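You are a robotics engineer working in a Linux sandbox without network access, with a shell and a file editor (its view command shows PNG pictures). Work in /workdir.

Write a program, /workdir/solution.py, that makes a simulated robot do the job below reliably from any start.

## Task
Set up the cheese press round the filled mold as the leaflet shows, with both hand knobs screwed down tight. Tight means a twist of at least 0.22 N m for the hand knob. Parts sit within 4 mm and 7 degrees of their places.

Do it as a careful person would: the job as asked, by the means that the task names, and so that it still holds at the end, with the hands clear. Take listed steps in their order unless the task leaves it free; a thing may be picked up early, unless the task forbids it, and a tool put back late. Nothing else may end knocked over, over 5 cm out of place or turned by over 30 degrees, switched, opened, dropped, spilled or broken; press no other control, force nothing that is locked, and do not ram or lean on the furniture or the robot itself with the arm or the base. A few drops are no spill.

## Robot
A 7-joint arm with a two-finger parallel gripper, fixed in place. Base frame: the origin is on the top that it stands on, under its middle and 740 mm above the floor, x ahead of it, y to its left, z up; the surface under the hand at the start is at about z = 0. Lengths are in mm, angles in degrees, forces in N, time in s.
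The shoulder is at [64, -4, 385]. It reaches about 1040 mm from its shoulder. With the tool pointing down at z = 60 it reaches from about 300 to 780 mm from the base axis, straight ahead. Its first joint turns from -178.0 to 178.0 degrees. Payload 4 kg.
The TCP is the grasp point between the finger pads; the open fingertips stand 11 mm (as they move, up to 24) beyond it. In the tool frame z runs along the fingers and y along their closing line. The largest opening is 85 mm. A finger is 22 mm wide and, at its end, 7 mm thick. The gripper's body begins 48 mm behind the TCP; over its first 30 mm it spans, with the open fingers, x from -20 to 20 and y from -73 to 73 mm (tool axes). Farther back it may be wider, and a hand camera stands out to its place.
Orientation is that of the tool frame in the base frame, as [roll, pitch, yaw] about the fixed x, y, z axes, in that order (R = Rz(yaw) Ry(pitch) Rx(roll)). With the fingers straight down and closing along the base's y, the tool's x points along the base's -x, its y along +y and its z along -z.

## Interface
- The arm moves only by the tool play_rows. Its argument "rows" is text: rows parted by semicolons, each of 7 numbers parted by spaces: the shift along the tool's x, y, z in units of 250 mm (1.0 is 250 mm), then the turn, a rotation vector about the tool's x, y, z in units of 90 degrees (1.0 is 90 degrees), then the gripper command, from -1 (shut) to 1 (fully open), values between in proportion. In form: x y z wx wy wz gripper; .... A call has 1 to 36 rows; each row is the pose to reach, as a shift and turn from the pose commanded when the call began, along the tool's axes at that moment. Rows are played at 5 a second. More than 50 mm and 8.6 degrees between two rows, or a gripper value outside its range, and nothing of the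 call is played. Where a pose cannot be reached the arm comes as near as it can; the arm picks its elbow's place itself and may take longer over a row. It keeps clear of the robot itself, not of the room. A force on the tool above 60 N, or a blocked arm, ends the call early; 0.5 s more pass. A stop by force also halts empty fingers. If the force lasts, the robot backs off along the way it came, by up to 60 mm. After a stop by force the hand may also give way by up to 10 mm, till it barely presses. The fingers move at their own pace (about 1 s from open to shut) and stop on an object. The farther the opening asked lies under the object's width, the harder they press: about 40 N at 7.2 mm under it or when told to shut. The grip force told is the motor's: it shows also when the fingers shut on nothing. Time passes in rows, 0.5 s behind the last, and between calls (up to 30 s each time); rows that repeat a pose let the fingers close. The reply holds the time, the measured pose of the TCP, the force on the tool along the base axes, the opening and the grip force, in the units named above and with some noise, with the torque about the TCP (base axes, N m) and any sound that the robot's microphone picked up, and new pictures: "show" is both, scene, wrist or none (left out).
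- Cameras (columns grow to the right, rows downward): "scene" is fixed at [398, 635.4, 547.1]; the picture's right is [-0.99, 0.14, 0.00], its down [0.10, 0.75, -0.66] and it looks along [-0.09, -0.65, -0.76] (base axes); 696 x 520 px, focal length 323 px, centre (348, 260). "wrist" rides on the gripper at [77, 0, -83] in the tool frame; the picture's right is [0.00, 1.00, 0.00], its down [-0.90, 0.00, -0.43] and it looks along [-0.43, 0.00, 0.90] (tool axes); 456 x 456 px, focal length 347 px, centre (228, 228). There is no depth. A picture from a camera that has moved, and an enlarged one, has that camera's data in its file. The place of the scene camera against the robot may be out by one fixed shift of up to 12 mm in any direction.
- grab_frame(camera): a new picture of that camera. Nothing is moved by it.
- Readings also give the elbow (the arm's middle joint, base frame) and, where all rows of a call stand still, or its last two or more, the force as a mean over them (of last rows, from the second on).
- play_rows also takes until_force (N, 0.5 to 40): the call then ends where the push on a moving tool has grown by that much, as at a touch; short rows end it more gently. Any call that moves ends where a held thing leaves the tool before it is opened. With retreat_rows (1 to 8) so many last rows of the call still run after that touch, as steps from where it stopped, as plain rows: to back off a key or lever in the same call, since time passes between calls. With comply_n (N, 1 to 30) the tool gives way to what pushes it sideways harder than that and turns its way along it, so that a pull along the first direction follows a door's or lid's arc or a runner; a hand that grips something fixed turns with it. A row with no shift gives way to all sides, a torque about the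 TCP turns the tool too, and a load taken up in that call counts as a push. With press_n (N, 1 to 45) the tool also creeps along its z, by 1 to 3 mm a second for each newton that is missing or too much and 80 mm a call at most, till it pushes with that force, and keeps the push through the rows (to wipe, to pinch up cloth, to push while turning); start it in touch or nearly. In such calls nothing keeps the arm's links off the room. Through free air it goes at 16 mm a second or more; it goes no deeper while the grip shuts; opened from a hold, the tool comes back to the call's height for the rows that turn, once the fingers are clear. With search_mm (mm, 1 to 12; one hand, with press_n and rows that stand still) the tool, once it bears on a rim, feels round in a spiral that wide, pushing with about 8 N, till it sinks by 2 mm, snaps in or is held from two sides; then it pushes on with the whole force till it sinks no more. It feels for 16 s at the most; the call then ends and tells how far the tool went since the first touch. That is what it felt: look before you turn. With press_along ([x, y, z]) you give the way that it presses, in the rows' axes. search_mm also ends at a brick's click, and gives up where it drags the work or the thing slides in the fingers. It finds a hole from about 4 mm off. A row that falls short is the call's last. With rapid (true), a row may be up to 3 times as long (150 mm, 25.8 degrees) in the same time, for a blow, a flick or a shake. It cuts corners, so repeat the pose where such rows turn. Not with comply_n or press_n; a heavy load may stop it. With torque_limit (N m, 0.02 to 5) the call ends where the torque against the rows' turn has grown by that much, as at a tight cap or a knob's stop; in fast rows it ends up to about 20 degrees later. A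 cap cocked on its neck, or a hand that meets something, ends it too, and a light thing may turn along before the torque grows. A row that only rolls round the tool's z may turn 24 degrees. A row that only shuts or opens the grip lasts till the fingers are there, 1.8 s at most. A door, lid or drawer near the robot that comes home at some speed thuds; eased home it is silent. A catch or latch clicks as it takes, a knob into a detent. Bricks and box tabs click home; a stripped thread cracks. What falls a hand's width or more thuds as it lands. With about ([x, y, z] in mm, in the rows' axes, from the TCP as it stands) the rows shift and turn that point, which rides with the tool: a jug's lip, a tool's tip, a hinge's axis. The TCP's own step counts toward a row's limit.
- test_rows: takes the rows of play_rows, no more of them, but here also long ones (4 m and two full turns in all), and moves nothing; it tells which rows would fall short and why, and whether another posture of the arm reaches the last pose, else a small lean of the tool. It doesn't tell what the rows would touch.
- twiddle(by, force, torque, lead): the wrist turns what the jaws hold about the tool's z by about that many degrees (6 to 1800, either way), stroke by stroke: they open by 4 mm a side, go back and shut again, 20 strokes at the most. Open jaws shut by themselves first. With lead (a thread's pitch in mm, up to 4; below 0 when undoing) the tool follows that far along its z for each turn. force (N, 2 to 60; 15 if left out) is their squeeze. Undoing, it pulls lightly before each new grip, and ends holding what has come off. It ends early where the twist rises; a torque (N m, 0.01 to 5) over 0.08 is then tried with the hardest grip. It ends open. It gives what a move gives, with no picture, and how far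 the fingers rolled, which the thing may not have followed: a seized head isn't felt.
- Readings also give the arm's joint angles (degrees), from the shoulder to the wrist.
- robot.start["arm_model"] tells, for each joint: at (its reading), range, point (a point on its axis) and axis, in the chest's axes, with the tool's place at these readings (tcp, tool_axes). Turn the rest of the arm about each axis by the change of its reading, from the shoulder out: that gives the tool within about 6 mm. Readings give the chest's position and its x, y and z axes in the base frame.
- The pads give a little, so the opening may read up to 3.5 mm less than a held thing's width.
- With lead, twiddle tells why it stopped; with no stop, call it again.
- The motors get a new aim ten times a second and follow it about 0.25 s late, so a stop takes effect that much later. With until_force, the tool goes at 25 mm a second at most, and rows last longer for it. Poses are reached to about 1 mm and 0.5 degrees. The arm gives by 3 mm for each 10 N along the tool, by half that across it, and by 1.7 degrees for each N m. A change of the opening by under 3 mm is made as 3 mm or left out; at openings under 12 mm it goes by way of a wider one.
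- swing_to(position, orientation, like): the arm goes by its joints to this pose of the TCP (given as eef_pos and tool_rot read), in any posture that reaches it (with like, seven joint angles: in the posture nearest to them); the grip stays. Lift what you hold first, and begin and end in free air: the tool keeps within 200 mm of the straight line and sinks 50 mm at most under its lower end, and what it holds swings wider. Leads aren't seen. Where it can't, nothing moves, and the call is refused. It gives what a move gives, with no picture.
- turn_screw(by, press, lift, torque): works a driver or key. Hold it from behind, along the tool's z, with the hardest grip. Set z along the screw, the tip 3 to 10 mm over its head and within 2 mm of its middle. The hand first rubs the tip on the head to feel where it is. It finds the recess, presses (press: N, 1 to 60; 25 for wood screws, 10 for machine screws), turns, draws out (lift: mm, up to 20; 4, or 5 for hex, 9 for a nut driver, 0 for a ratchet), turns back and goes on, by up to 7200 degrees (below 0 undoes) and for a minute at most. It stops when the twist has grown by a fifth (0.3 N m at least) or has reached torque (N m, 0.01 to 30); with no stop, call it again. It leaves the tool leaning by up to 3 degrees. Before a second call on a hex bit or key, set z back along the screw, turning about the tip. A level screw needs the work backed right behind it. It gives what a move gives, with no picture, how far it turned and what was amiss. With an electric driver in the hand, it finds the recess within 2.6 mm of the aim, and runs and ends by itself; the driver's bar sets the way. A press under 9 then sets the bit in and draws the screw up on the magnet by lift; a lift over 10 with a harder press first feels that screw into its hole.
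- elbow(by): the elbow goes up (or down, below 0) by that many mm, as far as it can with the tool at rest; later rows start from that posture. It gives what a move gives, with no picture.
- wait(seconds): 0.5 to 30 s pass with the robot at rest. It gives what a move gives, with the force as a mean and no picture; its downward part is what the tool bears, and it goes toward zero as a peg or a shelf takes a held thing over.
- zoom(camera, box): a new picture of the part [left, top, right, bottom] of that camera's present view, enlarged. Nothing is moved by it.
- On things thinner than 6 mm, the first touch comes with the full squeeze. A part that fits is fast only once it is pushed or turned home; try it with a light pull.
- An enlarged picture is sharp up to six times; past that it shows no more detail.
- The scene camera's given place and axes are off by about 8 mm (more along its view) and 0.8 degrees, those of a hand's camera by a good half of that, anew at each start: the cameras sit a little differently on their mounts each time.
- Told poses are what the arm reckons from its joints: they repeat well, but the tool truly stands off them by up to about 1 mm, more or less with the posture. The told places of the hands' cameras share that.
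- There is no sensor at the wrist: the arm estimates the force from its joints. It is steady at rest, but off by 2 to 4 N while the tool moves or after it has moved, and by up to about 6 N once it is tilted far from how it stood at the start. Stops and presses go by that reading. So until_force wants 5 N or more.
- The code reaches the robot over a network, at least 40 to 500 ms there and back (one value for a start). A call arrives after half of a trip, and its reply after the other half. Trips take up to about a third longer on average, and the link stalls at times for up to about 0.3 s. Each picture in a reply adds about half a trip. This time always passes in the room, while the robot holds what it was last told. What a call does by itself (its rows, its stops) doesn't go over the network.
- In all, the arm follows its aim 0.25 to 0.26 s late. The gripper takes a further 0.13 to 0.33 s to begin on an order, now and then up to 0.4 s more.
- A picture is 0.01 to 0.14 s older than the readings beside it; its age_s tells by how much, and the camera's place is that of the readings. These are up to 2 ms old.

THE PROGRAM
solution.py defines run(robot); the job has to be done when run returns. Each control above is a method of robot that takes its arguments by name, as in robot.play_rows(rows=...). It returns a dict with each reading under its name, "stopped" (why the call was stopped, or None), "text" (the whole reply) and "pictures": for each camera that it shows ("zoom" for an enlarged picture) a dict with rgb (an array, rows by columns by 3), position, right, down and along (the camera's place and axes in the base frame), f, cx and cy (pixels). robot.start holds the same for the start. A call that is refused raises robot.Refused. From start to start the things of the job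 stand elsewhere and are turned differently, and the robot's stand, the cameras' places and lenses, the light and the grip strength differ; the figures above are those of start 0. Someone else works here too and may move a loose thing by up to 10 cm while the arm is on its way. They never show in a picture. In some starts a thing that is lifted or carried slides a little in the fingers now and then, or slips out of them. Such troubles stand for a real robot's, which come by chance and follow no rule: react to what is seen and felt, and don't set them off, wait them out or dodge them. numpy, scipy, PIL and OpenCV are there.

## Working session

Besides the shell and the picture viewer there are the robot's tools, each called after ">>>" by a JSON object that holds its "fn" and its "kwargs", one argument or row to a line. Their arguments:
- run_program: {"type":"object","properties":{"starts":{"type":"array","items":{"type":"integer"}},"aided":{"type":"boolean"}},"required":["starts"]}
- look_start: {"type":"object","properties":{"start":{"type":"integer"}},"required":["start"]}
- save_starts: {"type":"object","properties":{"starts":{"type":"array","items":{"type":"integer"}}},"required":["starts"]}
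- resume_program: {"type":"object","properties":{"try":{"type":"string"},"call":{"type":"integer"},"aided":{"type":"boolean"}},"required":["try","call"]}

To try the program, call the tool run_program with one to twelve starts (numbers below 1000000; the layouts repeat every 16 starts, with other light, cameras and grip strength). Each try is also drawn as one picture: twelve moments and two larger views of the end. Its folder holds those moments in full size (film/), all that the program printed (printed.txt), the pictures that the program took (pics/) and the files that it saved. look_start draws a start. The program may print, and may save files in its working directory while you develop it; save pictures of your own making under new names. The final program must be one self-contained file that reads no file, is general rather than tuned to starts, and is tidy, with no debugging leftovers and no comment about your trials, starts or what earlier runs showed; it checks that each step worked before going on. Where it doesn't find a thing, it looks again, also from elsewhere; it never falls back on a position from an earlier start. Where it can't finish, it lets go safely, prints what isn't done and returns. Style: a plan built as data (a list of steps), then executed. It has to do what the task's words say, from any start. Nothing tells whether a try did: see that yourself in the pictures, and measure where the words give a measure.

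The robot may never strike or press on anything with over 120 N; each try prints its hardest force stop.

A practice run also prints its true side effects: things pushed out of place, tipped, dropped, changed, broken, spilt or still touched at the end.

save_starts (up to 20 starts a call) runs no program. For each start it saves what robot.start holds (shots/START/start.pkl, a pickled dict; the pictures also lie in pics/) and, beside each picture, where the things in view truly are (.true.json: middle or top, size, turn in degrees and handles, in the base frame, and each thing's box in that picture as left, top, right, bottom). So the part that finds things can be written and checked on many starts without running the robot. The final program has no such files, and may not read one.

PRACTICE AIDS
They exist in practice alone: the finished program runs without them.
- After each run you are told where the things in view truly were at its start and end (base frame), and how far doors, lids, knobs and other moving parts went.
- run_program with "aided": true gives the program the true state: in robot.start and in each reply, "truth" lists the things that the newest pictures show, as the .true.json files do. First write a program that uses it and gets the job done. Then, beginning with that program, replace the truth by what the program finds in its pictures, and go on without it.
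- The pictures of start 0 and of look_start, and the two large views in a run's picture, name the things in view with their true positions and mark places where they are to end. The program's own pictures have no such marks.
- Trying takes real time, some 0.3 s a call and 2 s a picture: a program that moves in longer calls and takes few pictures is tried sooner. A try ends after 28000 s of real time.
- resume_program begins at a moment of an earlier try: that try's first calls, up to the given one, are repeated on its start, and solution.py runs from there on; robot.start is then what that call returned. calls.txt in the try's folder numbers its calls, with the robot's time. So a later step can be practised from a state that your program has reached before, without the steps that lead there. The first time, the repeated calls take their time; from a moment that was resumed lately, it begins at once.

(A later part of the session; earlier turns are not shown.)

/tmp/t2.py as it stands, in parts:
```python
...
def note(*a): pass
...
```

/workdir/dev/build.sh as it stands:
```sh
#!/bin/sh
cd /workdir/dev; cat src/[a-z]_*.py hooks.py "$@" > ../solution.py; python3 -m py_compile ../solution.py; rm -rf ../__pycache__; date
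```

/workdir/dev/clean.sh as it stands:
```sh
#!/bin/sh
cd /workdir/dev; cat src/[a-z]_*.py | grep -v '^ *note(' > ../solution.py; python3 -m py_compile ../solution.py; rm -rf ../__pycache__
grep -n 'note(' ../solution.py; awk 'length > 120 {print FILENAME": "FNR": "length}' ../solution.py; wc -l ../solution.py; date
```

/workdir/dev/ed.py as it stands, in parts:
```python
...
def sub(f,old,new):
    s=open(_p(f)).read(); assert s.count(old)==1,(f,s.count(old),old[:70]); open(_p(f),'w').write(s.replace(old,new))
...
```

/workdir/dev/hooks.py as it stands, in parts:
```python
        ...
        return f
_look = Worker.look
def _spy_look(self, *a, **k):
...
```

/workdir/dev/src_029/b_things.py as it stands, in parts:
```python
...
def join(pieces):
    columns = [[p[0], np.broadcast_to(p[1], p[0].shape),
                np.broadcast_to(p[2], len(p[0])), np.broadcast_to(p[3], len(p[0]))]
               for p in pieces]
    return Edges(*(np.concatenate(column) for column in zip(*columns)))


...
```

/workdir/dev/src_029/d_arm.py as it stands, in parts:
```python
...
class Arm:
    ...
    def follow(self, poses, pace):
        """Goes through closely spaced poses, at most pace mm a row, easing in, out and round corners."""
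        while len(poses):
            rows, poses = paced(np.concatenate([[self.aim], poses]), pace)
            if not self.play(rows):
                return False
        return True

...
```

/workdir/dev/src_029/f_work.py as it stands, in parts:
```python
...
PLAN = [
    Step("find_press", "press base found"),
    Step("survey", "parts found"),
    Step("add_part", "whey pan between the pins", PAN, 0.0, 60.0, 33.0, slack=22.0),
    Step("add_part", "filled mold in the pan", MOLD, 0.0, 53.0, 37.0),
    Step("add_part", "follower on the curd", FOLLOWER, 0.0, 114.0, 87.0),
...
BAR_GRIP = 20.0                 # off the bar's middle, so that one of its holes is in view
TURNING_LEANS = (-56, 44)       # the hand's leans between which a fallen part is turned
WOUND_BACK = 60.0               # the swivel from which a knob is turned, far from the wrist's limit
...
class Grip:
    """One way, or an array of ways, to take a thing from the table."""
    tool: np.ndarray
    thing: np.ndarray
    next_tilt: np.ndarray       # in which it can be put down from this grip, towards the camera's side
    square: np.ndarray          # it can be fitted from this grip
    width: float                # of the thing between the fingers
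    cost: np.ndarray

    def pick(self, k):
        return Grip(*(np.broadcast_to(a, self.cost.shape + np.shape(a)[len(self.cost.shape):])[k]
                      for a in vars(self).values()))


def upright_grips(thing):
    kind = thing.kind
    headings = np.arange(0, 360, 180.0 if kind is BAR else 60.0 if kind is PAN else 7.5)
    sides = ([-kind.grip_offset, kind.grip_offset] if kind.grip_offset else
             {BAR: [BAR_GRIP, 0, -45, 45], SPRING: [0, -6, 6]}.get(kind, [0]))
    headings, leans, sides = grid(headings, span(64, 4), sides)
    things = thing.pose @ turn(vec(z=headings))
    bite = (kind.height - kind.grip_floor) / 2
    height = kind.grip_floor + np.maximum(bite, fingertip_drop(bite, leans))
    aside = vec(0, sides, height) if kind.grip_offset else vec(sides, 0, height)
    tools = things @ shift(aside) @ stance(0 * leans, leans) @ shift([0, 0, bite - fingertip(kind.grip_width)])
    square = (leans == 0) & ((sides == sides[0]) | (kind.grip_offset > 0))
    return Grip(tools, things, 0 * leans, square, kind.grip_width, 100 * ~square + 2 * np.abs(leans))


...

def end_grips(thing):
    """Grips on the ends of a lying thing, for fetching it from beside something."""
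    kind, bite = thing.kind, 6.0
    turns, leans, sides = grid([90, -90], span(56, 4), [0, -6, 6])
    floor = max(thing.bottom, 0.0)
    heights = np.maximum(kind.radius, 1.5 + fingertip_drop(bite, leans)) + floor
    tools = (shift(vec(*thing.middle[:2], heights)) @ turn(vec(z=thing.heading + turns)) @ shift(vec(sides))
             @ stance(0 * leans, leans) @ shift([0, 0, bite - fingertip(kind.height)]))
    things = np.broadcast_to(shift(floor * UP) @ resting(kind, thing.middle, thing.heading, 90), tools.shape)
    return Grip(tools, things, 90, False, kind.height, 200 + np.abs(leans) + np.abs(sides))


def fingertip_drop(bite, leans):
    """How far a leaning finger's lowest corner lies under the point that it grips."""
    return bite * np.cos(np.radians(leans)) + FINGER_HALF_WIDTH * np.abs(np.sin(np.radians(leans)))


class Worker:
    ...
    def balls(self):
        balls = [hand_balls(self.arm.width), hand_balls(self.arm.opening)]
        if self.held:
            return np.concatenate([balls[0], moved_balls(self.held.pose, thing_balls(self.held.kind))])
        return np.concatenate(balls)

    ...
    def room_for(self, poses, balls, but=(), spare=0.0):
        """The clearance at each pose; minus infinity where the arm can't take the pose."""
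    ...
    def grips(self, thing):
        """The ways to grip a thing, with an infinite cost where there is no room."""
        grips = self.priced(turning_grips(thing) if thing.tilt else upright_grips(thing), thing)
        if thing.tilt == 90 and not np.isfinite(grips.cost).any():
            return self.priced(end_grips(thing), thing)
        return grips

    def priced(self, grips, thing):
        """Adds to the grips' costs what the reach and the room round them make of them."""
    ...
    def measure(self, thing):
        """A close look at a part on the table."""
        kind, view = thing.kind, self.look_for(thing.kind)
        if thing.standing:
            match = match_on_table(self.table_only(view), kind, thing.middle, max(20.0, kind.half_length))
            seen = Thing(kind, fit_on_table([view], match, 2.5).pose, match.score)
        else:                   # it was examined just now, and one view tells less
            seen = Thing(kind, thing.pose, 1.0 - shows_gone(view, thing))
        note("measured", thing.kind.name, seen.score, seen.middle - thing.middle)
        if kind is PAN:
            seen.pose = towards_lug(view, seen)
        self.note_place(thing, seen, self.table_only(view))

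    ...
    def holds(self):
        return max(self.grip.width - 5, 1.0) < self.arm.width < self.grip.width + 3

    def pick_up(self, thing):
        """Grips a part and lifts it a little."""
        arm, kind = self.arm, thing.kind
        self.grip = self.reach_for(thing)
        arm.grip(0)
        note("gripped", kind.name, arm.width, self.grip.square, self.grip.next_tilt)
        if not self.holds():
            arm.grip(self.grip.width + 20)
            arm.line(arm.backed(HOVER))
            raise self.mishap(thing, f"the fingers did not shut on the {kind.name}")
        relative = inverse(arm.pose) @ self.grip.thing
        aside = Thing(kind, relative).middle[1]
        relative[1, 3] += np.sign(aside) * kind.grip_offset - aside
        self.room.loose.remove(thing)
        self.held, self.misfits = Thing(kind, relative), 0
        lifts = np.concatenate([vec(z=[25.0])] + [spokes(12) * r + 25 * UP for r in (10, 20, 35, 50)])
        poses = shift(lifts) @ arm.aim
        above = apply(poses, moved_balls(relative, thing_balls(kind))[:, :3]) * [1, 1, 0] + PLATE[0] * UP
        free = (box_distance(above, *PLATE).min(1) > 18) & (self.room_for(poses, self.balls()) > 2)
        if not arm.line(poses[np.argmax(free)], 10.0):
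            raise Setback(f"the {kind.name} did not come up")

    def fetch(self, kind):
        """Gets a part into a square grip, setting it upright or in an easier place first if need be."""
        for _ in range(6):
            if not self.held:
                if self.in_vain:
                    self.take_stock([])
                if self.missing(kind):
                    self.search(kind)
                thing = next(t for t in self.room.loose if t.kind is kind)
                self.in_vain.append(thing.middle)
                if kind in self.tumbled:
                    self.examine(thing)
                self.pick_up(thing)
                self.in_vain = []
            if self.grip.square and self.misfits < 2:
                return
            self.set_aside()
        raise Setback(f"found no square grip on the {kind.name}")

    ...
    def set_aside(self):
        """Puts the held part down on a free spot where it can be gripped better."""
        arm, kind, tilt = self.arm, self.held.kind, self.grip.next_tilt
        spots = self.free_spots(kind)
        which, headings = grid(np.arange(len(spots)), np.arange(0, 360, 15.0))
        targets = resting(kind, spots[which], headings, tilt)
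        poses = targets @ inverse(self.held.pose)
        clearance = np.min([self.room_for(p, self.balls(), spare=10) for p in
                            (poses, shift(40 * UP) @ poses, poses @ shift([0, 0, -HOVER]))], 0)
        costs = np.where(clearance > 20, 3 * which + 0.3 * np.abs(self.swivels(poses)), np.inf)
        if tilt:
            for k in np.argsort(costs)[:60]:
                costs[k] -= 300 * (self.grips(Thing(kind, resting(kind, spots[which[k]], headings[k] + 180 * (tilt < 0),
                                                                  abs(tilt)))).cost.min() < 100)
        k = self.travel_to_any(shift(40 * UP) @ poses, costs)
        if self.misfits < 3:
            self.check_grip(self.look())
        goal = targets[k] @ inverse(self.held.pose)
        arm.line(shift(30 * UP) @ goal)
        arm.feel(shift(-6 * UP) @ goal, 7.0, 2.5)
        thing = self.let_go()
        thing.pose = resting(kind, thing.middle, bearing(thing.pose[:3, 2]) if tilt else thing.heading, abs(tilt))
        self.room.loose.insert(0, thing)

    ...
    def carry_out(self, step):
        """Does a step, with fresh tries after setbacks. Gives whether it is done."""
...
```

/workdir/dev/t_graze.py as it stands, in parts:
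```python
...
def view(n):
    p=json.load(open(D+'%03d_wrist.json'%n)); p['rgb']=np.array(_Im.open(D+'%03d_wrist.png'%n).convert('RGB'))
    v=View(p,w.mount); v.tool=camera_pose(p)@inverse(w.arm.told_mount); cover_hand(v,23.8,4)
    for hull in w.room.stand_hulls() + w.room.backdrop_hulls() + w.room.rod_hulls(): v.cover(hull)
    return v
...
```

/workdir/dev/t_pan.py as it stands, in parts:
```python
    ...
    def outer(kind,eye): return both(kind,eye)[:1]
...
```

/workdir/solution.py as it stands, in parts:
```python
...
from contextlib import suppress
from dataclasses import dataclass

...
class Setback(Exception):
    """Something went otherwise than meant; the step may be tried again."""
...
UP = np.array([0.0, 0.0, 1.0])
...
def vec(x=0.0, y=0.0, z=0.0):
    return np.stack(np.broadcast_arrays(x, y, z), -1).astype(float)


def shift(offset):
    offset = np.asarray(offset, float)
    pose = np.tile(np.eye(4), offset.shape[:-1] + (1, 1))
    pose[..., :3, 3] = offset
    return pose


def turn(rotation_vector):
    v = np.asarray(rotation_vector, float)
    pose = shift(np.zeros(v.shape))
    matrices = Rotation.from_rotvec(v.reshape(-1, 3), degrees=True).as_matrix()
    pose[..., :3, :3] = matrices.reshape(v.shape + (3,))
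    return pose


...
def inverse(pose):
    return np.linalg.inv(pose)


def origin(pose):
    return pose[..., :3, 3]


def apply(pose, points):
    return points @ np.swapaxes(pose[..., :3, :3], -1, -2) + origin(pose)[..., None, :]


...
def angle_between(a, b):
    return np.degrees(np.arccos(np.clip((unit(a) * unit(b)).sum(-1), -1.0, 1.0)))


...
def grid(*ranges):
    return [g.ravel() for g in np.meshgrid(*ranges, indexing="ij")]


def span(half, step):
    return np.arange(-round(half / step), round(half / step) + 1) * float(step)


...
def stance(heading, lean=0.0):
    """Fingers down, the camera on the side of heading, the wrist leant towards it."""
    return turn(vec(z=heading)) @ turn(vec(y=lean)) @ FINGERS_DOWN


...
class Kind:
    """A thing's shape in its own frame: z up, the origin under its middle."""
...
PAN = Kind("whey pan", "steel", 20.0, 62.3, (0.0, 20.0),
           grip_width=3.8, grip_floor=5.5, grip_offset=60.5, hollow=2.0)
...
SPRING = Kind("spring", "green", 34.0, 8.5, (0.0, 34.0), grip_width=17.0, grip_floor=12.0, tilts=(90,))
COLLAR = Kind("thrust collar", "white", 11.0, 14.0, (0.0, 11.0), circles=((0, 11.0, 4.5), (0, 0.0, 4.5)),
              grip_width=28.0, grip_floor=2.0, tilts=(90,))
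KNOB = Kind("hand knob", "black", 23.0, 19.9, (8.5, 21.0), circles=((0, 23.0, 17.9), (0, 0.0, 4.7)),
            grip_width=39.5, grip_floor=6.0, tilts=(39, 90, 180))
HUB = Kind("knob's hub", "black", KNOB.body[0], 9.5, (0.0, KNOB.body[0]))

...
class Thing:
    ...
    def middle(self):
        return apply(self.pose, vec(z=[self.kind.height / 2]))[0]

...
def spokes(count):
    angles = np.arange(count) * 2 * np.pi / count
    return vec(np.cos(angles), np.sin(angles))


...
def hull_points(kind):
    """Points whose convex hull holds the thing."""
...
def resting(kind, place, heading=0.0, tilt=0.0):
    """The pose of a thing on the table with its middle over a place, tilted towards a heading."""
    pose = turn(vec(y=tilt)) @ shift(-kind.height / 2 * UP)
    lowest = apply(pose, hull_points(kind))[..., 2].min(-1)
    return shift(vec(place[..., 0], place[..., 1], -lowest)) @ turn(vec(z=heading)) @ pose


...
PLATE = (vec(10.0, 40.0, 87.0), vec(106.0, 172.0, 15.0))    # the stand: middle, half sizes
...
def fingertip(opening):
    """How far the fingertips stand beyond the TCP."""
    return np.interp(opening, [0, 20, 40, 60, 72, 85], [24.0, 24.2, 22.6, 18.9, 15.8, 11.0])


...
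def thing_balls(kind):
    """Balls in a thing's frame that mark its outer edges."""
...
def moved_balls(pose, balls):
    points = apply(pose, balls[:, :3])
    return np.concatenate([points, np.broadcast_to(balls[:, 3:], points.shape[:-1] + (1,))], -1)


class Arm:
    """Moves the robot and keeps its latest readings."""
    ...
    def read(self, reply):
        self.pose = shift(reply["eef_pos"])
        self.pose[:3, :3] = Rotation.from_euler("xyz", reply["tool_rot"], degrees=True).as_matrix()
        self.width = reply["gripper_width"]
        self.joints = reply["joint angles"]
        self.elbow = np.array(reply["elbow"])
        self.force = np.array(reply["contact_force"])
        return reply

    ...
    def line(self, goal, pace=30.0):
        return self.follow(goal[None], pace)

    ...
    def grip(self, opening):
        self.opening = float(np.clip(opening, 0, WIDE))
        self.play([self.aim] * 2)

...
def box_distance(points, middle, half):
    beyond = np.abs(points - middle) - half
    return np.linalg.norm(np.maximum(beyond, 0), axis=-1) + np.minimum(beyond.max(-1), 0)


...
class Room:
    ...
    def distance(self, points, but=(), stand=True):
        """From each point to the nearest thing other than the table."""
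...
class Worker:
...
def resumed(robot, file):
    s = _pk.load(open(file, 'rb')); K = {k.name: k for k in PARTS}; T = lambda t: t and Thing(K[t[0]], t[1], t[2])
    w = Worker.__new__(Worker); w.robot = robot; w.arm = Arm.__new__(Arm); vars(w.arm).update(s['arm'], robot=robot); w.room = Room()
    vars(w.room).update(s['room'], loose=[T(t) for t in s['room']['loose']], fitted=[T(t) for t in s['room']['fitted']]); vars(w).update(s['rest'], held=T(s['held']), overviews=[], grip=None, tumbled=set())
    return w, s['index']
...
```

```bash
cd /workdir/dev && python3 - <<'E'
from ed import *
import re
s=open('src/f_work.py').read()
a=s.index('def end_grips(thing):'); b=s.index('def fingertip_drop')
s=s[:a]+'''def fetching_grips(thing):
    """Grips from any side for fetching a thing from a cramped place; it may turn between the fingers."""
    kind, bite = thing.kind, 6.0
    if kind is PAN:
        grips = upright_grips(Thing(RIM, thing.pose))
        return replace(grips, square=False, cost=grips.cost + 200)
    widest, narrowest = np.hypot(2 * kind.radius, kind.height) - 3, min(2 * kind.radius, kind.height)
    turns, leans, sides = grid(np.arange(0, 360, 15.0), span(56, 8), [0, -6, 6])
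    floor = max(thing.bottom, 0.0)
    level = Thing(kind, shift(floor * UP) @ resting(kind, thing.middle, thing.heading, thing.tilt))
    heights = np.maximum(level.middle[2], floor + 1.5 + fingertip_drop(bite, leans))
    tools = (shift(vec(*thing.middle[:2], heights)) @ turn(vec(z=thing.heading + turns)) @ shift(vec(sides))
             @ stance(0 * leans, leans) @ shift([0, 0, bite - fingertip(narrowest)]))
    costs = 200 + np.abs(leans) + np.abs(sides) + 20 * np.abs(np.sin(np.radians(2 * turns)))
    return Grip(tools, np.broadcast_to(level.pose, tools.shape), thing.tilt, False, widest, costs, widest - narrowest)


'''+s[b:]
open('src/f_work.py','w').write(s)
sub('f','''    cost: np.ndarray

    def pick''','''    cost: np.ndarray
    play: float = 0.0           # how much narrower the thing may prove as it turns between the fingers

    def pick''')
sub('f','''        if thing.tilt == 90 and not np.isfinite(grips.cost).any():
            return self.priced(end_grips(thing), thing)
''','''        if (thing.tilt or thing.kind is PAN) and not np.isfinite(grips.cost).any():
            return self.priced(fetching_grips(thing), thing)
''')
sub('f','''        return max(self.grip.width - 5, 1.0) < self.arm.width < self.grip.width + 3''',
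'''        return max(self.grip.width - self.grip.play - 5, 1.0) < self.arm.width < self.grip.width + 3''')
sub('f','''        if self.misfits < 3:
            self.check_grip''','''        if self.misfits < 3 and not self.grip.play:
            self.check_grip''')
sub('f','''        if thing.standing:
            match =''','''        mirrored = kind is PAN and angle_between(view.camera[:3, 2], -UP) > 60
        if thing.standing and not mirrored:
            match =''')
sub('f','''        else:                   # it was examined just now, and one view tells less
''','''        else:                   # this view tells less than the earlier ones
''')
sub('f','''        if kind is PAN:
            seen.pose = towards_lug''','''        if kind is PAN and not mirrored:
            seen.pose = towards_lug''')
sub('f','''        lifts = np.concatenate([vec(z=[25.0])] + [spokes(12) * r + 25 * UP for r in (10, 20, 35, 50)])
        poses = shift(lifts) @ arm.aim
        above = apply(poses, moved_balls(relative, thing_balls(kind))[:, :3]) * [1, 1, 0] + PLATE[0] * UP
        free = (box_distance(above, *PLATE).min(1) > 18) & (self.room_for(poses, self.balls()) > 2)
        if not arm.line(poses[np.argmax(free)], 10.0):
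            raise Setback(f"the {kind.name} did not come up")
''','''        if not arm.line(shift(self.way_out()) @ arm.aim, 10.0):
            raise Setback(f"the {kind.name} did not come up")

    def way_out(self):
        """The shortest shift that lifts the part just gripped and brings it out from under the stand."""
        lifts = np.concatenate([vec(z=[25.0])] + [spokes(24) * r + 25 * UP for r in (10, 20, 35, 50, 75, 100, 130)])
        carried = shift(lifts) @ self.arm.aim @ self.held.pose
        above = apply(carried, thing_balls(self.held.kind)[:, :3]) * [1, 1, 0] + PLATE[0] * UP
        clearance = np.min([self.room_for(shift(share * lifts) @ self.arm.aim, self.balls()) - margin
                            for share, margin in ((0.3, -3), (0.65, 0), (1.0, 2))], 0)
        return lifts[np.argmax((box_distance(above, *PLATE).min(1) > 18) & (clearance > 0))]
''')
sub('a','from dataclasses import dataclass','from dataclasses import dataclass, replace')
sub('b','''HUB = Kind(''','''RIM = replace(PAN, grip_floor=10.0)     # the pan as it is gripped above its lugs
HUB = Kind(''')
E
sh build.sh; cat > t_cramp.py <<'E'
import os,sys,pickle,glob
os.chdir('/tmp')
exec(open('/workdir/solution.py').read())
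w,i=resumed(None,'/workdir/runs/030_start160/state172.pkl')
w.room.loose=[t for t in w.room.loose if t.kind is not SPRING]
for h in (-42,48):
    t=Thing(SPRING,resting(SPRING,vec(472,251,0),h,90)); g=w.grips(t); k=np.argmin(g.cost); print(h,np.isfinite(g.cost).sum(),g.width, g.cost.min(), origin(g.tool[k]), g.tool[k][:3,2])
w,i=resumed(None,'/workdir/runs/030_start152/state031.pkl'); w.room.loose=[t for t in w.room.loose if t.kind is not PAN]
for xy in ((85,185),(100,200),(110,150),(70,215),(140,170),(30,230)):
  for h in (0,20,40):
    t=Thing(PAN,shift([*xy,0])@turn(vec(z=h))); g=w.grips(t); k=np.argmin(g.cost); n=np.isfinite(g.cost).sum()
    out=None
    if n:
        p=g.pick(k); w.arm.aim=p.tool; w.arm.width=3.8; w.arm.opening=0; w.held=Thing(PAN,inverse(p.tool)@p.thing); out=w.way_out(); w.held=None
    print(xy,h,n,g.cost.min().round(),origin(g.tool[k]),g.tool[k][:3,2],out)
E
time OMP_NUM_THREADS=1 python3 t_cramp.py
```

```text
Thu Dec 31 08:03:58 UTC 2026
-42 141 35.01315561749642 189.772187160969 [472.31 245.01  26.67] [-0. -0. -1.]
48 141 35.01315561749642 189.772187160969 [472.31 245.01  26.67] [-0. -0. -1.]
(85, 185) 0 1 182.0 [ 38.84 226.05  29.76] [-0.37 -0.64 -0.67] [130.   0.  25.]
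(85, 185) 20 30 379.0 [ 36.15 223.39  34.26] [-0.31 -0.67 -0.67] [130.   0.  25.]
(85, 185) 40 1 184.0 [142.41 207.79  29.76] [ 0.13 -0.73 -0.67] [130.   0.  25.]
(100, 200) 0 22 142.0 [ 53.   239.6   30.98] [-0.32 -0.56 -0.77] [100.   0.  25.]
(100, 200) 20 23 152.0 [ 42.13 220.22  31.41] [-0.1  -0.58 -0.81] [100.   0.  25.]
(100, 200) 40 20 144.0 [157.56 221.99  30.43] [ 0.12 -0.68 -0.72] [100.   0.  25.]
(110, 150) 0 12 144.0 [166.84 127.45  31.71] [-0.26 -0.46 -0.85] [96.59 25.88 25.  ]
(110, 150) 20 3 172.0 [ 99.45 210.54  30.98] [-0.6  -0.22 -0.77] [96.59 25.88 25.  ]
(110, 150) 40 11 127.0 [156.45 110.    31.41] [-0.45 -0.38 -0.81] [86.6 50.  25. ]
(70, 215) 0 24 107.0 [ 21.02 251.16  31.93] [-0.2  -0.35 -0.91] [130.   0.  25.]
(70, 215) 20 27 111.0 [103.66 265.73  31.93] [ 0.31 -0.26 -0.91] [130.   0.  25.]
(70, 215) 40 31 111.0 [ 36.34 265.73  31.93] [-0.31 -0.26 -0.91] [130.   0.  25.]
(140, 170) 0 35 77.0 [194.14 142.77  31.3 ] [-0.1  -0.18 -0.98] [64.95 37.5  25.  ]
(140, 170) 20 25 78.0 [200.19 162.93  31.3 ] [-0.04 -0.2  -0.98] [75.  0. 25.]
(140, 170) 40 39 75.0 [199.18 182.81  30.83] [ 0.02 -0.14 -0.99] [75.  0. 25.]
(30, 230) 0 28 -3.0 [ 82.39 260.25  29.54] [ 0.  0. -1.] [ 0.  0. 25.]
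(30, 230) 20 44 -21.0 [  9.31 286.85  29.54] [ 0. -0. -1.] [-112.58   65.     25.  ]
(30, 230) 40 36 -12.0 [ -8.89 276.35  29.54] [ 0. -0. -1.] [ 0.  0. 25.]
real	0m1.966s
user	0m1.927s
sys	0m0.036s
```

```bash
cd /workdir/dev && python3 - <<'E'
from ed import *
sub('f','''    headings, leans, sides = grid(headings, span(64, 4), sides)
''','''    headings, leans, sides = grid(headings, np.arange(-64, PAN_LEAN if kind is PAN else 65, 4.0), sides)
''')
sub('f','''TURNING_LEANS =''','''PAN_LEAN = 34.0                 # from a hand that leans farther, the pan shows only the table's mirror image
TURNING_LEANS =''')
sub('f','''mirrored = kind is PAN and angle_between(view.camera[:3, 2], -UP) > 60''',
'''mirrored = kind is PAN and view.tool[2, 0] < -np.sin(np.radians(PAN_LEAN))''')
sub('f','''        if not arm.line(shift(self.way_out()) @ arm.aim, 10.0):''','''        if not arm.follow(self.way_out(), 10.0):''')
s=open('src/f_work.py').read()
a=s.index('    def way_out(self):'); b=s.index('    def fetch(self, kind):')
s=s[:a]+'''    def way_out(self):
        """The shortest way that lifts the part just gripped and brings it out from under the stand."""
        asides = np.concatenate([vec([0.0])] + [spokes(24) * r for r in (10, 20, 35, 50, 75, 100, 130)])
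        ways = shift(vec([[0.2], [0.6], [1.0]])[..., :1] * asides + 25 * UP) @ self.arm.aim
        above = apply(ways[-1] @ self.held.pose, thing_balls(self.held.kind)[:, :3]) * [1, 1, 0] + PLATE[0] * UP
        clearance = np.min([self.room_for(poses, self.balls()) for poses in ways], 0)
        return ways[:, np.argmax((box_distance(above, *PLATE).min(1) > 18) & (clearance > 0))]

'''+s[b:]
s=s.replace("vec([[0.2], [0.6], [1.0]])[..., :1] * asides","np.multiply.outer([0.2, 0.6, 1.0], asides)")
open('src/f_work.py','w').write(s)
E
sh build.sh; sed -i 's/out=w.way_out()/out=origin(w.way_out()[-1]-p.tool)/; s/,out)$/,out,p.tool[2,0].round(2))/' t_cramp.py; OMP_NUM_THREADS=1 python3 t_cramp.py
cat > mkres.py <<'E'
import sys,base64
# usage: mkres.py state.pkl nsteps 'python statements run on w before'
print('''
def _run(robot):
    import base64; open('st.pkl','wb').write(base64.b64decode(%r))
    w, i = resumed(robot, 'st.pkl'); w.arm.read(robot.start); w.arm.aim = w.arm.pose; w.arm.opening = w.arm.width
    %s
    for step in PLAN[i:i + %s]:
        note("STEP", step.words)
        if not w.carry_out(step): print("FAILED", step.words); break
    print("".join(l for l in open('notes.log') if 'calib' not in l)[-3500:])
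''' % (base64.b64encode(open(sys.argv[1],'rb').read()).decode(), sys.argv[3] if len(sys.argv)>3 else 'pass', sys.argv[2]))
E
python3 mkres.py ../runs/030_start152/state031.pkl 2 > x_tmp.py; sh build.sh x_tmp.py
```

```text
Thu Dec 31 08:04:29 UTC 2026
-42 141 35.01315561749642 189.772187160969 [472.31 245.01  26.67] [-0. -0. -1.]
48 141 35.01315561749642 189.772187160969 [472.31 245.01  26.67] [-0. -0. -1.]
(85, 185) 0 29 379.0 [ 40.11 228.24  33.47] [-0.39 -0.68 -0.62] [130.   0.  25.] -0.79
(85, 185) 20 30 379.0 [ 36.15 223.39  34.26] [-0.31 -0.67 -0.67] [130.   0.  25.] -0.74
(85, 185) 40 28 380.0 [ 37.87 225.49  34.26] [-0.34 -0.66 -0.67] [130.   0.  25.] -0.74
(100, 200) 0 6 146.0 [ 52.05 237.95  31.71] [-0.26 -0.46 -0.85] [100.   0.  25.] -0.53
(100, 200) 20 5 153.0 [ 41.96 219.27  31.71] [-0.09 -0.52 -0.85] [96.59 25.88 25.  ] -0.53
(100, 200) 40 7 152.0 [ 67.15 251.41  31.89] [-0.36 -0.3  -0.88] [100.   0.  25.] -0.47
(110, 150) 0 4 144.0 [166.84 127.45  31.71] [-0.26 -0.46 -0.85] [96.59 25.88 25.  ] -0.53
(110, 150) 20 73 324.0 [152.97 106.23  36.21] [-0.43 -0.3  -0.85] [112.58  65.    25.  ] -0.53
(110, 150) 40 7 128.0 [155.7  109.37  31.71] [-0.41 -0.34 -0.85] [86.6 50.  25. ] -0.53
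(70, 215) 0 12 107.0 [ 21.02 251.16  31.93] [-0.2  -0.35 -0.91] [19.41 72.44 25.  ] -0.41
(70, 215) 20 15 111.0 [103.66 265.73  31.93] [ 0.31 -0.26 -0.91] [19.41 72.44 25.  ] -0.41
(70, 215) 40 19 111.0 [ 36.34 265.73  31.93] [-0.31 -0.26 -0.91] [19.41 72.44 25.  ] -0.41
(140, 170) 0 24 77.0 [194.14 142.77  31.3 ] [-0.1  -0.18 -0.98] [64.95 37.5  25.  ] -0.21
(140, 170) 20 17 78.0 [200.19 162.93  31.3 ] [-0.04 -0.2  -0.98] [75.  0. 25.] -0.21
(140, 170) 40 26 75.0 [199.18 182.81  30.83] [ 0.02 -0.14 -0.99] [75.  0. 25.] -0.14
(30, 230) 0 17 -3.0 [ 82.39 260.25  29.54] [ 0.  0. -1.] [37.5  64.95 25.  ] 0.0
(30, 230) 20 32 -21.0 [  9.31 286.85  29.54] [ 0. -0. -1.] [37.5  64.95 25.  ] 0.0
(30, 230) 40 24 -12.0 [ -8.89 276.35  29.54] [ 0. -0. -1.] [37.5  64.95 25.  ] 0.0
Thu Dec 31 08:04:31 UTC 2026
```

>>> {"fn": "resume_program", "kwargs": {
  "try": "029_start152",
  "call": 39
}}

```text
start 152: the program ran to its end; ended at 192 s after 60 calls; force stops 0; side effects: none; picture: runs/031_start152/film.png
truly, at the start (base frame, mm): whey pan middle [169.0, 229.0, 10.0], turned 118.0 degrees; filled cheese mold middle [447.0, 294.0, 39.0], turned 76.0 degrees; follower middle [547.0, -123.0, 19.0], turned -174.0 degrees; pusher block middle [532.0, 116.0, 23.0], turned 58.0 degrees; pressure bar middle [715.0, -78.0, 9.0], turned 110.0 degrees; press spring middle [409.0, -155.0, 17.0], turned 98.0 degrees; thrust collar middle [382.0, -265.0, 6.0], turned -131.0 degrees; press spring middle [278.0, -70.0, 17.0], turned 162.0 degrees; thrust collar middle [486.0, -327.0, 6.0], turned -104.0 degrees; hand knob middle [59.0, 310.0, 12.0], turned 37.0 degrees; hand knob middle [244.0, 378.0, 12.0], turned 35.0 degrees; cheese press base middle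 [376.0, 62.0, 108.0], turned -45.0 degrees; cheese press leaflet middle [810.0, 76.0, 133.0], turned -45.0 degrees
truly, at the end (base frame, mm): whey pan middle [374.0, 62.0, 43.0], turned 78.0 degrees; filled cheese mold middle [375.0, 62.0, 76.0], turned 1.0 degrees; follower middle [547.0, -123.0, 19.0], turned -174.0 degrees; pusher block middle [532.0, 116.0, 23.0], turned 58.0 degrees; pressure bar middle [715.0, -78.0, 9.0], turned 110.0 degrees; press spring middle [278.0, -70.0, 17.0], turned 162.0 degrees; hand knob middle [59.0, 310.0, 12.0], turned 37.0 degrees; hand knob middle [244.0, 378.0, 12.0], turned 35.0 degrees; cheese press base middle [376.0, 62.0, 108.0], turned -45.0 degrees
[0 c0 p0] STEP whey pan between the pins
[81 c3 p1] measured whey pan 0.05 [ 0.93 21.92 -0.37]
[81 c3 p1] SETBACK the whey pan is not where it was
[93 c10 p3] measured whey pan 1.0 [0. 0. 0.]
[99 c13 p4] before closing True 0.65 1.0 [-0.19  0.03  0.52]
[102 c15 p4] gripped whey pan 3.7 False 0.0
[113 c19 p5] in hand whey pan 1.0 [-0. -0.  0.] [-0.  0.  0.]
[127 c26 p6] measured whey pan 0.82 [-2.74  1.77  1.12]
[132 c29 p7] before closing True 0.81 0.98 [ 0.41 -0.35  0.07]
[136 c31 p7] gripped whey pan 3.7 True 0.0
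[146 c35 p8] in hand whey pan 1.0 [ 0. -0. -0.] [-0.  0.  0.]
[146 c35 p8] press 0.75 [ 0.   -0.25  0.  ] [0.   0.   0.01]
[150 c37 p8] lined up [ 0.27  0.13 -1.08] [-0.9 -0.5 -2.4]
[153 c38 p8] lowered 32.43 [1.17 0.03] [-1.1 -1.9 -0.8]
[157 c41 p9] press 1.04 [ 0.08 -0.05  0.03] [ 0.    0.   -0.05]
[157 c41 p9] placed 1.0 1.0 [-1.26  0.17  0.05] [-1.83  0.16  0.05] 0.2
[157 c41 p9] STEP filled mold in the pan
[163 c44 p10] measured filled mold 0.94 [-0.22  0.19 -0.3 ]
[169 c47 p11] before closing True 0.94 0.75 [ 0.32 -0.24 -0.01]
[172 c49 p11] gripped filled mold 5.1 True 0.0
[179 c53 p12] in hand filled mold 0.77 [-0.07  1.39  0.49] [-0.88  0.05 -0.06]
[179 c53 p12] press 1.05 [-0.    0.1   0.01] [0.   0.   0.03]
[185 c56 p12] lined up [-0.22  0.26 -0.78] [-1.1 -0.8 -4.9]
[187 c57 p12] lowered 36.44 [0.08 0.06] [-1.2 -0.9 -3.4]
[191 c60 p13] press 0.91 [-0.21  0.17  0.06] [0.   0.   0.03]
[191 c60 p13] placed 0.73 0.98 [-1.22 -0.5  -0.47] [-0.23 -0.04 -0.47] 0.16
```

```bash
cd /workdir/dev && python3 mkres.py ../runs/030_start160/state172.pkl 1 'w.tumbled.add(SPRING); w.room.loose=[t for t in w.room.loose if t.kind is not SPRING]; w.last_place=vec(480,240,0)' > x_tmp.py; sh build.sh x_tmp.py
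```

```text
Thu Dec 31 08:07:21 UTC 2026
```

>>> {"fn": "resume_program", "kwargs": {
  "try": "029_start160",
  "call": 203
}}

```text
start 160: the program ran to its end; ended at 492 s after 68 calls; force stops 0; side effects: none; picture: runs/032_start160/film.png
truly, at the start (base frame, mm): whey pan middle [131.0, 309.0, 10.0], turned 7.0 degrees; filled cheese mold middle [-65.0, 380.0, 39.0], turned -105.0 degrees; follower middle [464.0, 148.0, 19.0], turned 159.0 degrees; pusher block middle [691.0, 122.0, 23.0], turned -43.0 degrees; pressure bar middle [712.0, 418.0, 9.0], turned -166.0 degrees; press spring middle [569.0, 490.0, 17.0], turned 154.0 degrees; thrust collar middle [435.0, 481.0, 6.0], turned -13.0 degrees; press spring middle [548.0, 62.0, 17.0], turned -52.0 degrees; thrust collar middle [627.0, 211.0, 6.0], turned -150.0 degrees; hand knob middle [193.0, 568.0, 12.0], turned -84.0 degrees; hand knob middle [282.0, 541.0, 12.0], turned 30.0 degrees
truly, at the end (base frame, mm): whey pan middle [372.0, 358.0, 43.0], turned -56.0 degrees; filled cheese mold middle [372.0, 359.0, 76.0], turned 150.0 degrees; follower middle [372.0, 360.0, 106.0], turned -179.0 degrees; pusher block middle [372.0, 360.0, 122.0], turned 0.0 degrees; pressure bar middle [373.0, 360.0, 154.0], turned 180.0 degrees; press spring middle [283.0, 359.0, 180.0], turned 170.0 degrees; thrust collar middle [435.0, 481.0, 6.0], turned -13.0 degrees; press spring middle [462.0, 360.0, 180.0], turned 156.0 degrees; thrust collar middle [627.0, 211.0, 6.0], turned -150.0 degrees; hand knob middle [193.0, 568.0, 12.0], turned -84.0 degrees; hand knob middle [282.0, 541.0, 12.0], turned 30.0 degrees; cheese press base middle [372.0, 360.0, 108.0], turned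 0.0 degrees; cheese press leaflet middle [644.0, 680.0, 133.0], turned -2.0 degrees
[0 c0 p0] STEP spring on the second rod
[379 c9 p3] rests [(90, 0, 0, 0.96), (90, 0, 0, 0.96), (0, 1, 0, 0.34), (0, 1, 0, 0.2), (90, 0, 17, 0.19)]
[383 c12 p4] measured spring 1.0 [0. 0. 0.]
[388 c15 p5] before closing True 0.7 0.99 [ 0.23  0.17 -0.09]
[392 c17 p5] gripped spring 17.9 False 90
[421 c30 p7] rests [(90, 0, 0, 0.96), (90, 0, 0, 0.96), (0, 1, 0, 0.35), (0, 1, 0, 0.27)]
[426 c33 p8] measured spring 1.0 [0. 0. 0.]
[431 c36 p9] before closing True 1.0 1.0 [ 0.2  -0.61 -0.17]
[433 c37 p9] gripped spring 17.9 False 0
[440 c41 p10] in hand spring 0.8 [-0.   -0.   -1.06] [ 0. -0. -0.]
[460 c51 p12] rests [(0, 1, 0, 0.99), (0, 1, 0, 0.99), (90, 0, 0, 0.39), (90, 0, 0, 0.38)]
[466 c54 p13] measured spring 1.0 [ 0.79  0.25 -0.2 ]
[472 c57 p14] before closing True 0.66 0.81 [-0.37 -0.41  0.11]
[474 c58 p14] gripped spring 17.2 True 0.0
[481 c62 p15] in hand spring 0.56 [ 0.   -0.   -1.44] [ 0. -0. -0.]
[481 c62 p15] press 0.92 [-0.42  0.02  0.03] [ 0.    0.   -0.01]
[484 c64 p15] lined up [ 0.08  0.13 -0.08] [ 0.4  0.1 -1.3]
[488 c65 p15] lowered 164.32 [0.18 0.43] [-0.4  0.1  0.9]
[492 c68 p16] press 0.93 [0.06 0.12 0.04] [0.   0.   0.02]
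[492 c68 p16] placed 0.83 0.85 [ 0.05  0.83 -0.04] [-0.03  0.67 -0.04] 0.15
```

```bash
cd /workdir/runs && for d in 0{13,14,15,16,17,18,19,20,21,22,23,24}_start*; do [ -f $d/notes.log ] && grep -q -E "TEST" $d/notes.log && continue; [ -f $d/notes.log ] && awk -v d=$d '/LOST/{lost=1} /SETBACK/ && /(not where|not between|did not shut)/ && !lost && !done {print d, $0; done=1}' $d/notes.log; done | cut -c1-130; ls -d 0{13,14,15,16,17,18,19,20,21,22,23,24}_start* 2>/dev/null | wc -l
```

```text
014_start11 [744 c294 p69] SETBACK the hand knob is not between the fingers
014_start32 [238 c146 p40] SETBACK the spring is not between the fingers
014_start33 [92 c51 p17] SETBACK the whey pan is not between the fingers
014_start36 [50 c29 p10] SETBACK the whey pan is not between the fingers
014_start42 [87 c51 p17] SETBACK the whey pan is not between the fingers
014_start44 [97 c49 p15] SETBACK the filled mold is not where it was
014_start45 [51 c32 p11] SETBACK the whey pan is not between the fingers
014_start8 [92 c49 p16] SETBACK the whey pan is not between the fingers
015_start48 [101 c50 p17] SETBACK the whey pan is not between the fingers
015_start51 [251 c124 p31] SETBACK the spring is not between the fingers
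015_start52 [169 c98 p26] SETBACK the pressure bar is not between the fingers
015_start58 [79 c45 p14] SETBACK the filled mold is not where it was
018_start52 [172 c101 p26] SETBACK the pressure bar is not between the fingers
021_start84 [163 c99 p26] SETBACK the pressure bar is not between the fingers
021_start86 [127 c80 p21] SETBACK the follower is not where it was
021_start88 [186 c107 p28] SETBACK the pressure bar is not between the fingers
022_start98 [58 c32 p11] SETBACK the whey pan is not between the fingers
023_start106 [276 c161 p39] SETBACK the thrust collar is not between the fingers
024_start113 [108 c68 p19] SETBACK the follower is not between the fingers
024_start124 [91 c47 p14] SETBACK the filled mold is not where it was
114
```

```bash
cd /workdir/dev && sh build.sh && cat > t_cramp2.py <<'E'
import os,sys,pickle,glob
os.chdir('/tmp')
exec(open('/workdir/solution.py').read())
rs=np.random.RandomState(0)
for f in ('030_start160/state172.pkl','030_start152/state143.pkl'):
    w,i=resumed(None,'/workdir/runs/'+f); w.room.loose=[]
    print(f,PLAN[i].words)
    for kind,tilt in ((SPRING,90),(COLLAR,0),(KNOB,39),(KNOB,180)):
        res={'table':[], 'board':[]}; bad=[]
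        for _ in range(400):
            p=rs.uniform([-175,-135],[175,135]); on=abs(p[0])<120 and abs(p[1])<80
            if len(res['board' if on else 'table'])>=20: continue
            pose=shift((32*on+1.5)*UP)@resting(kind,apply(w.room.board,vec([p[0]],[p[1]]))[0],rs.uniform(0,360),tilt)
            if w.room.distance(apply(pose,hull_points(kind))).min()<0: continue
            t=Thing(kind,shift(-1.5*UP)@pose)
            ok=np.isfinite(w.grips(t).cost).any(); res['board' if on else 'table'].append(ok)
            if not ok: bad.append(p.round().astype(int).tolist())
        print(kind.name,tilt,{k:'%d/%d'%(sum(v),len(v)) for k,v in res.items()},bad,flush=True)
E
time OMP_NUM_THREADS=1 timeout 500 python3 t_cramp2.py
```

```text
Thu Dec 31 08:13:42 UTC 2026
030_start160/state172.pkl spring on the second rod
spring 90 {'table': '20/20', 'board': '14/20'} [[-86, -9], [-73, 32], [69, -13], [84, -3], [-102, -20], [76, -28]]
thrust collar 0 {'table': '20/20', 'board': '16/20'} [[72, -28], [-62, -50], [78, 16], [75, 16]]
hand knob 39 {'table': '20/20', 'board': '19/20'} [[72, 33]]
hand knob 180 {'table': '20/20', 'board': '18/20'} [[76, 30], [-84, -29]]
030_start152/state143.pkl spring on the second rod
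spring 90 {'table': '20/20', 'board': '0/0'} []
thrust collar 0 {'table': '19/20', 'board': '0/0'} [[-91, -100]]
hand knob 39 {'table': '20/20', 'board': '0/0'} []
hand knob 180 {'table': '18/20', 'board': '0/0'} [[-111, -108], [-138, -101]]
real	0m30.364s
user	0m29.893s
sys	0m0.424s
```

```bash
cd /workdir/dev && python3 - <<'E'
from ed import *
sub('d','''        self.force = np.array(reply["contact_force"])
''','')
s=open('src/e_room.py').read().replace('trials','levels'); open('src/e_room.py','w').write(s)
s=open('hooks.py').read()
s=s.replace("_look = Worker.look","_read = Arm.read\ndef _spy_read(self, reply): self.force = np.array(reply['contact_force']); return _read(self, reply)\nArm.read = _spy_read\n_look = Worker.look",1)
open('hooks.py','w').write(s)
E
sh clean.sh; rm -rf src_033; cp -r src src_033; grep -n "\.force" ../solution.py; grep -n "levels" ../solution.py; diff -r src_029 src | grep -c '^[<>]'
```

```text
1910 ../solution.py
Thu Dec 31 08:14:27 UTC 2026
1096:        levels = np.repeat(way[:, None], len(heights), 1)
1097:        levels[..., 2] = heights
1098:        poses = arm.from_polar(levels)
62
```

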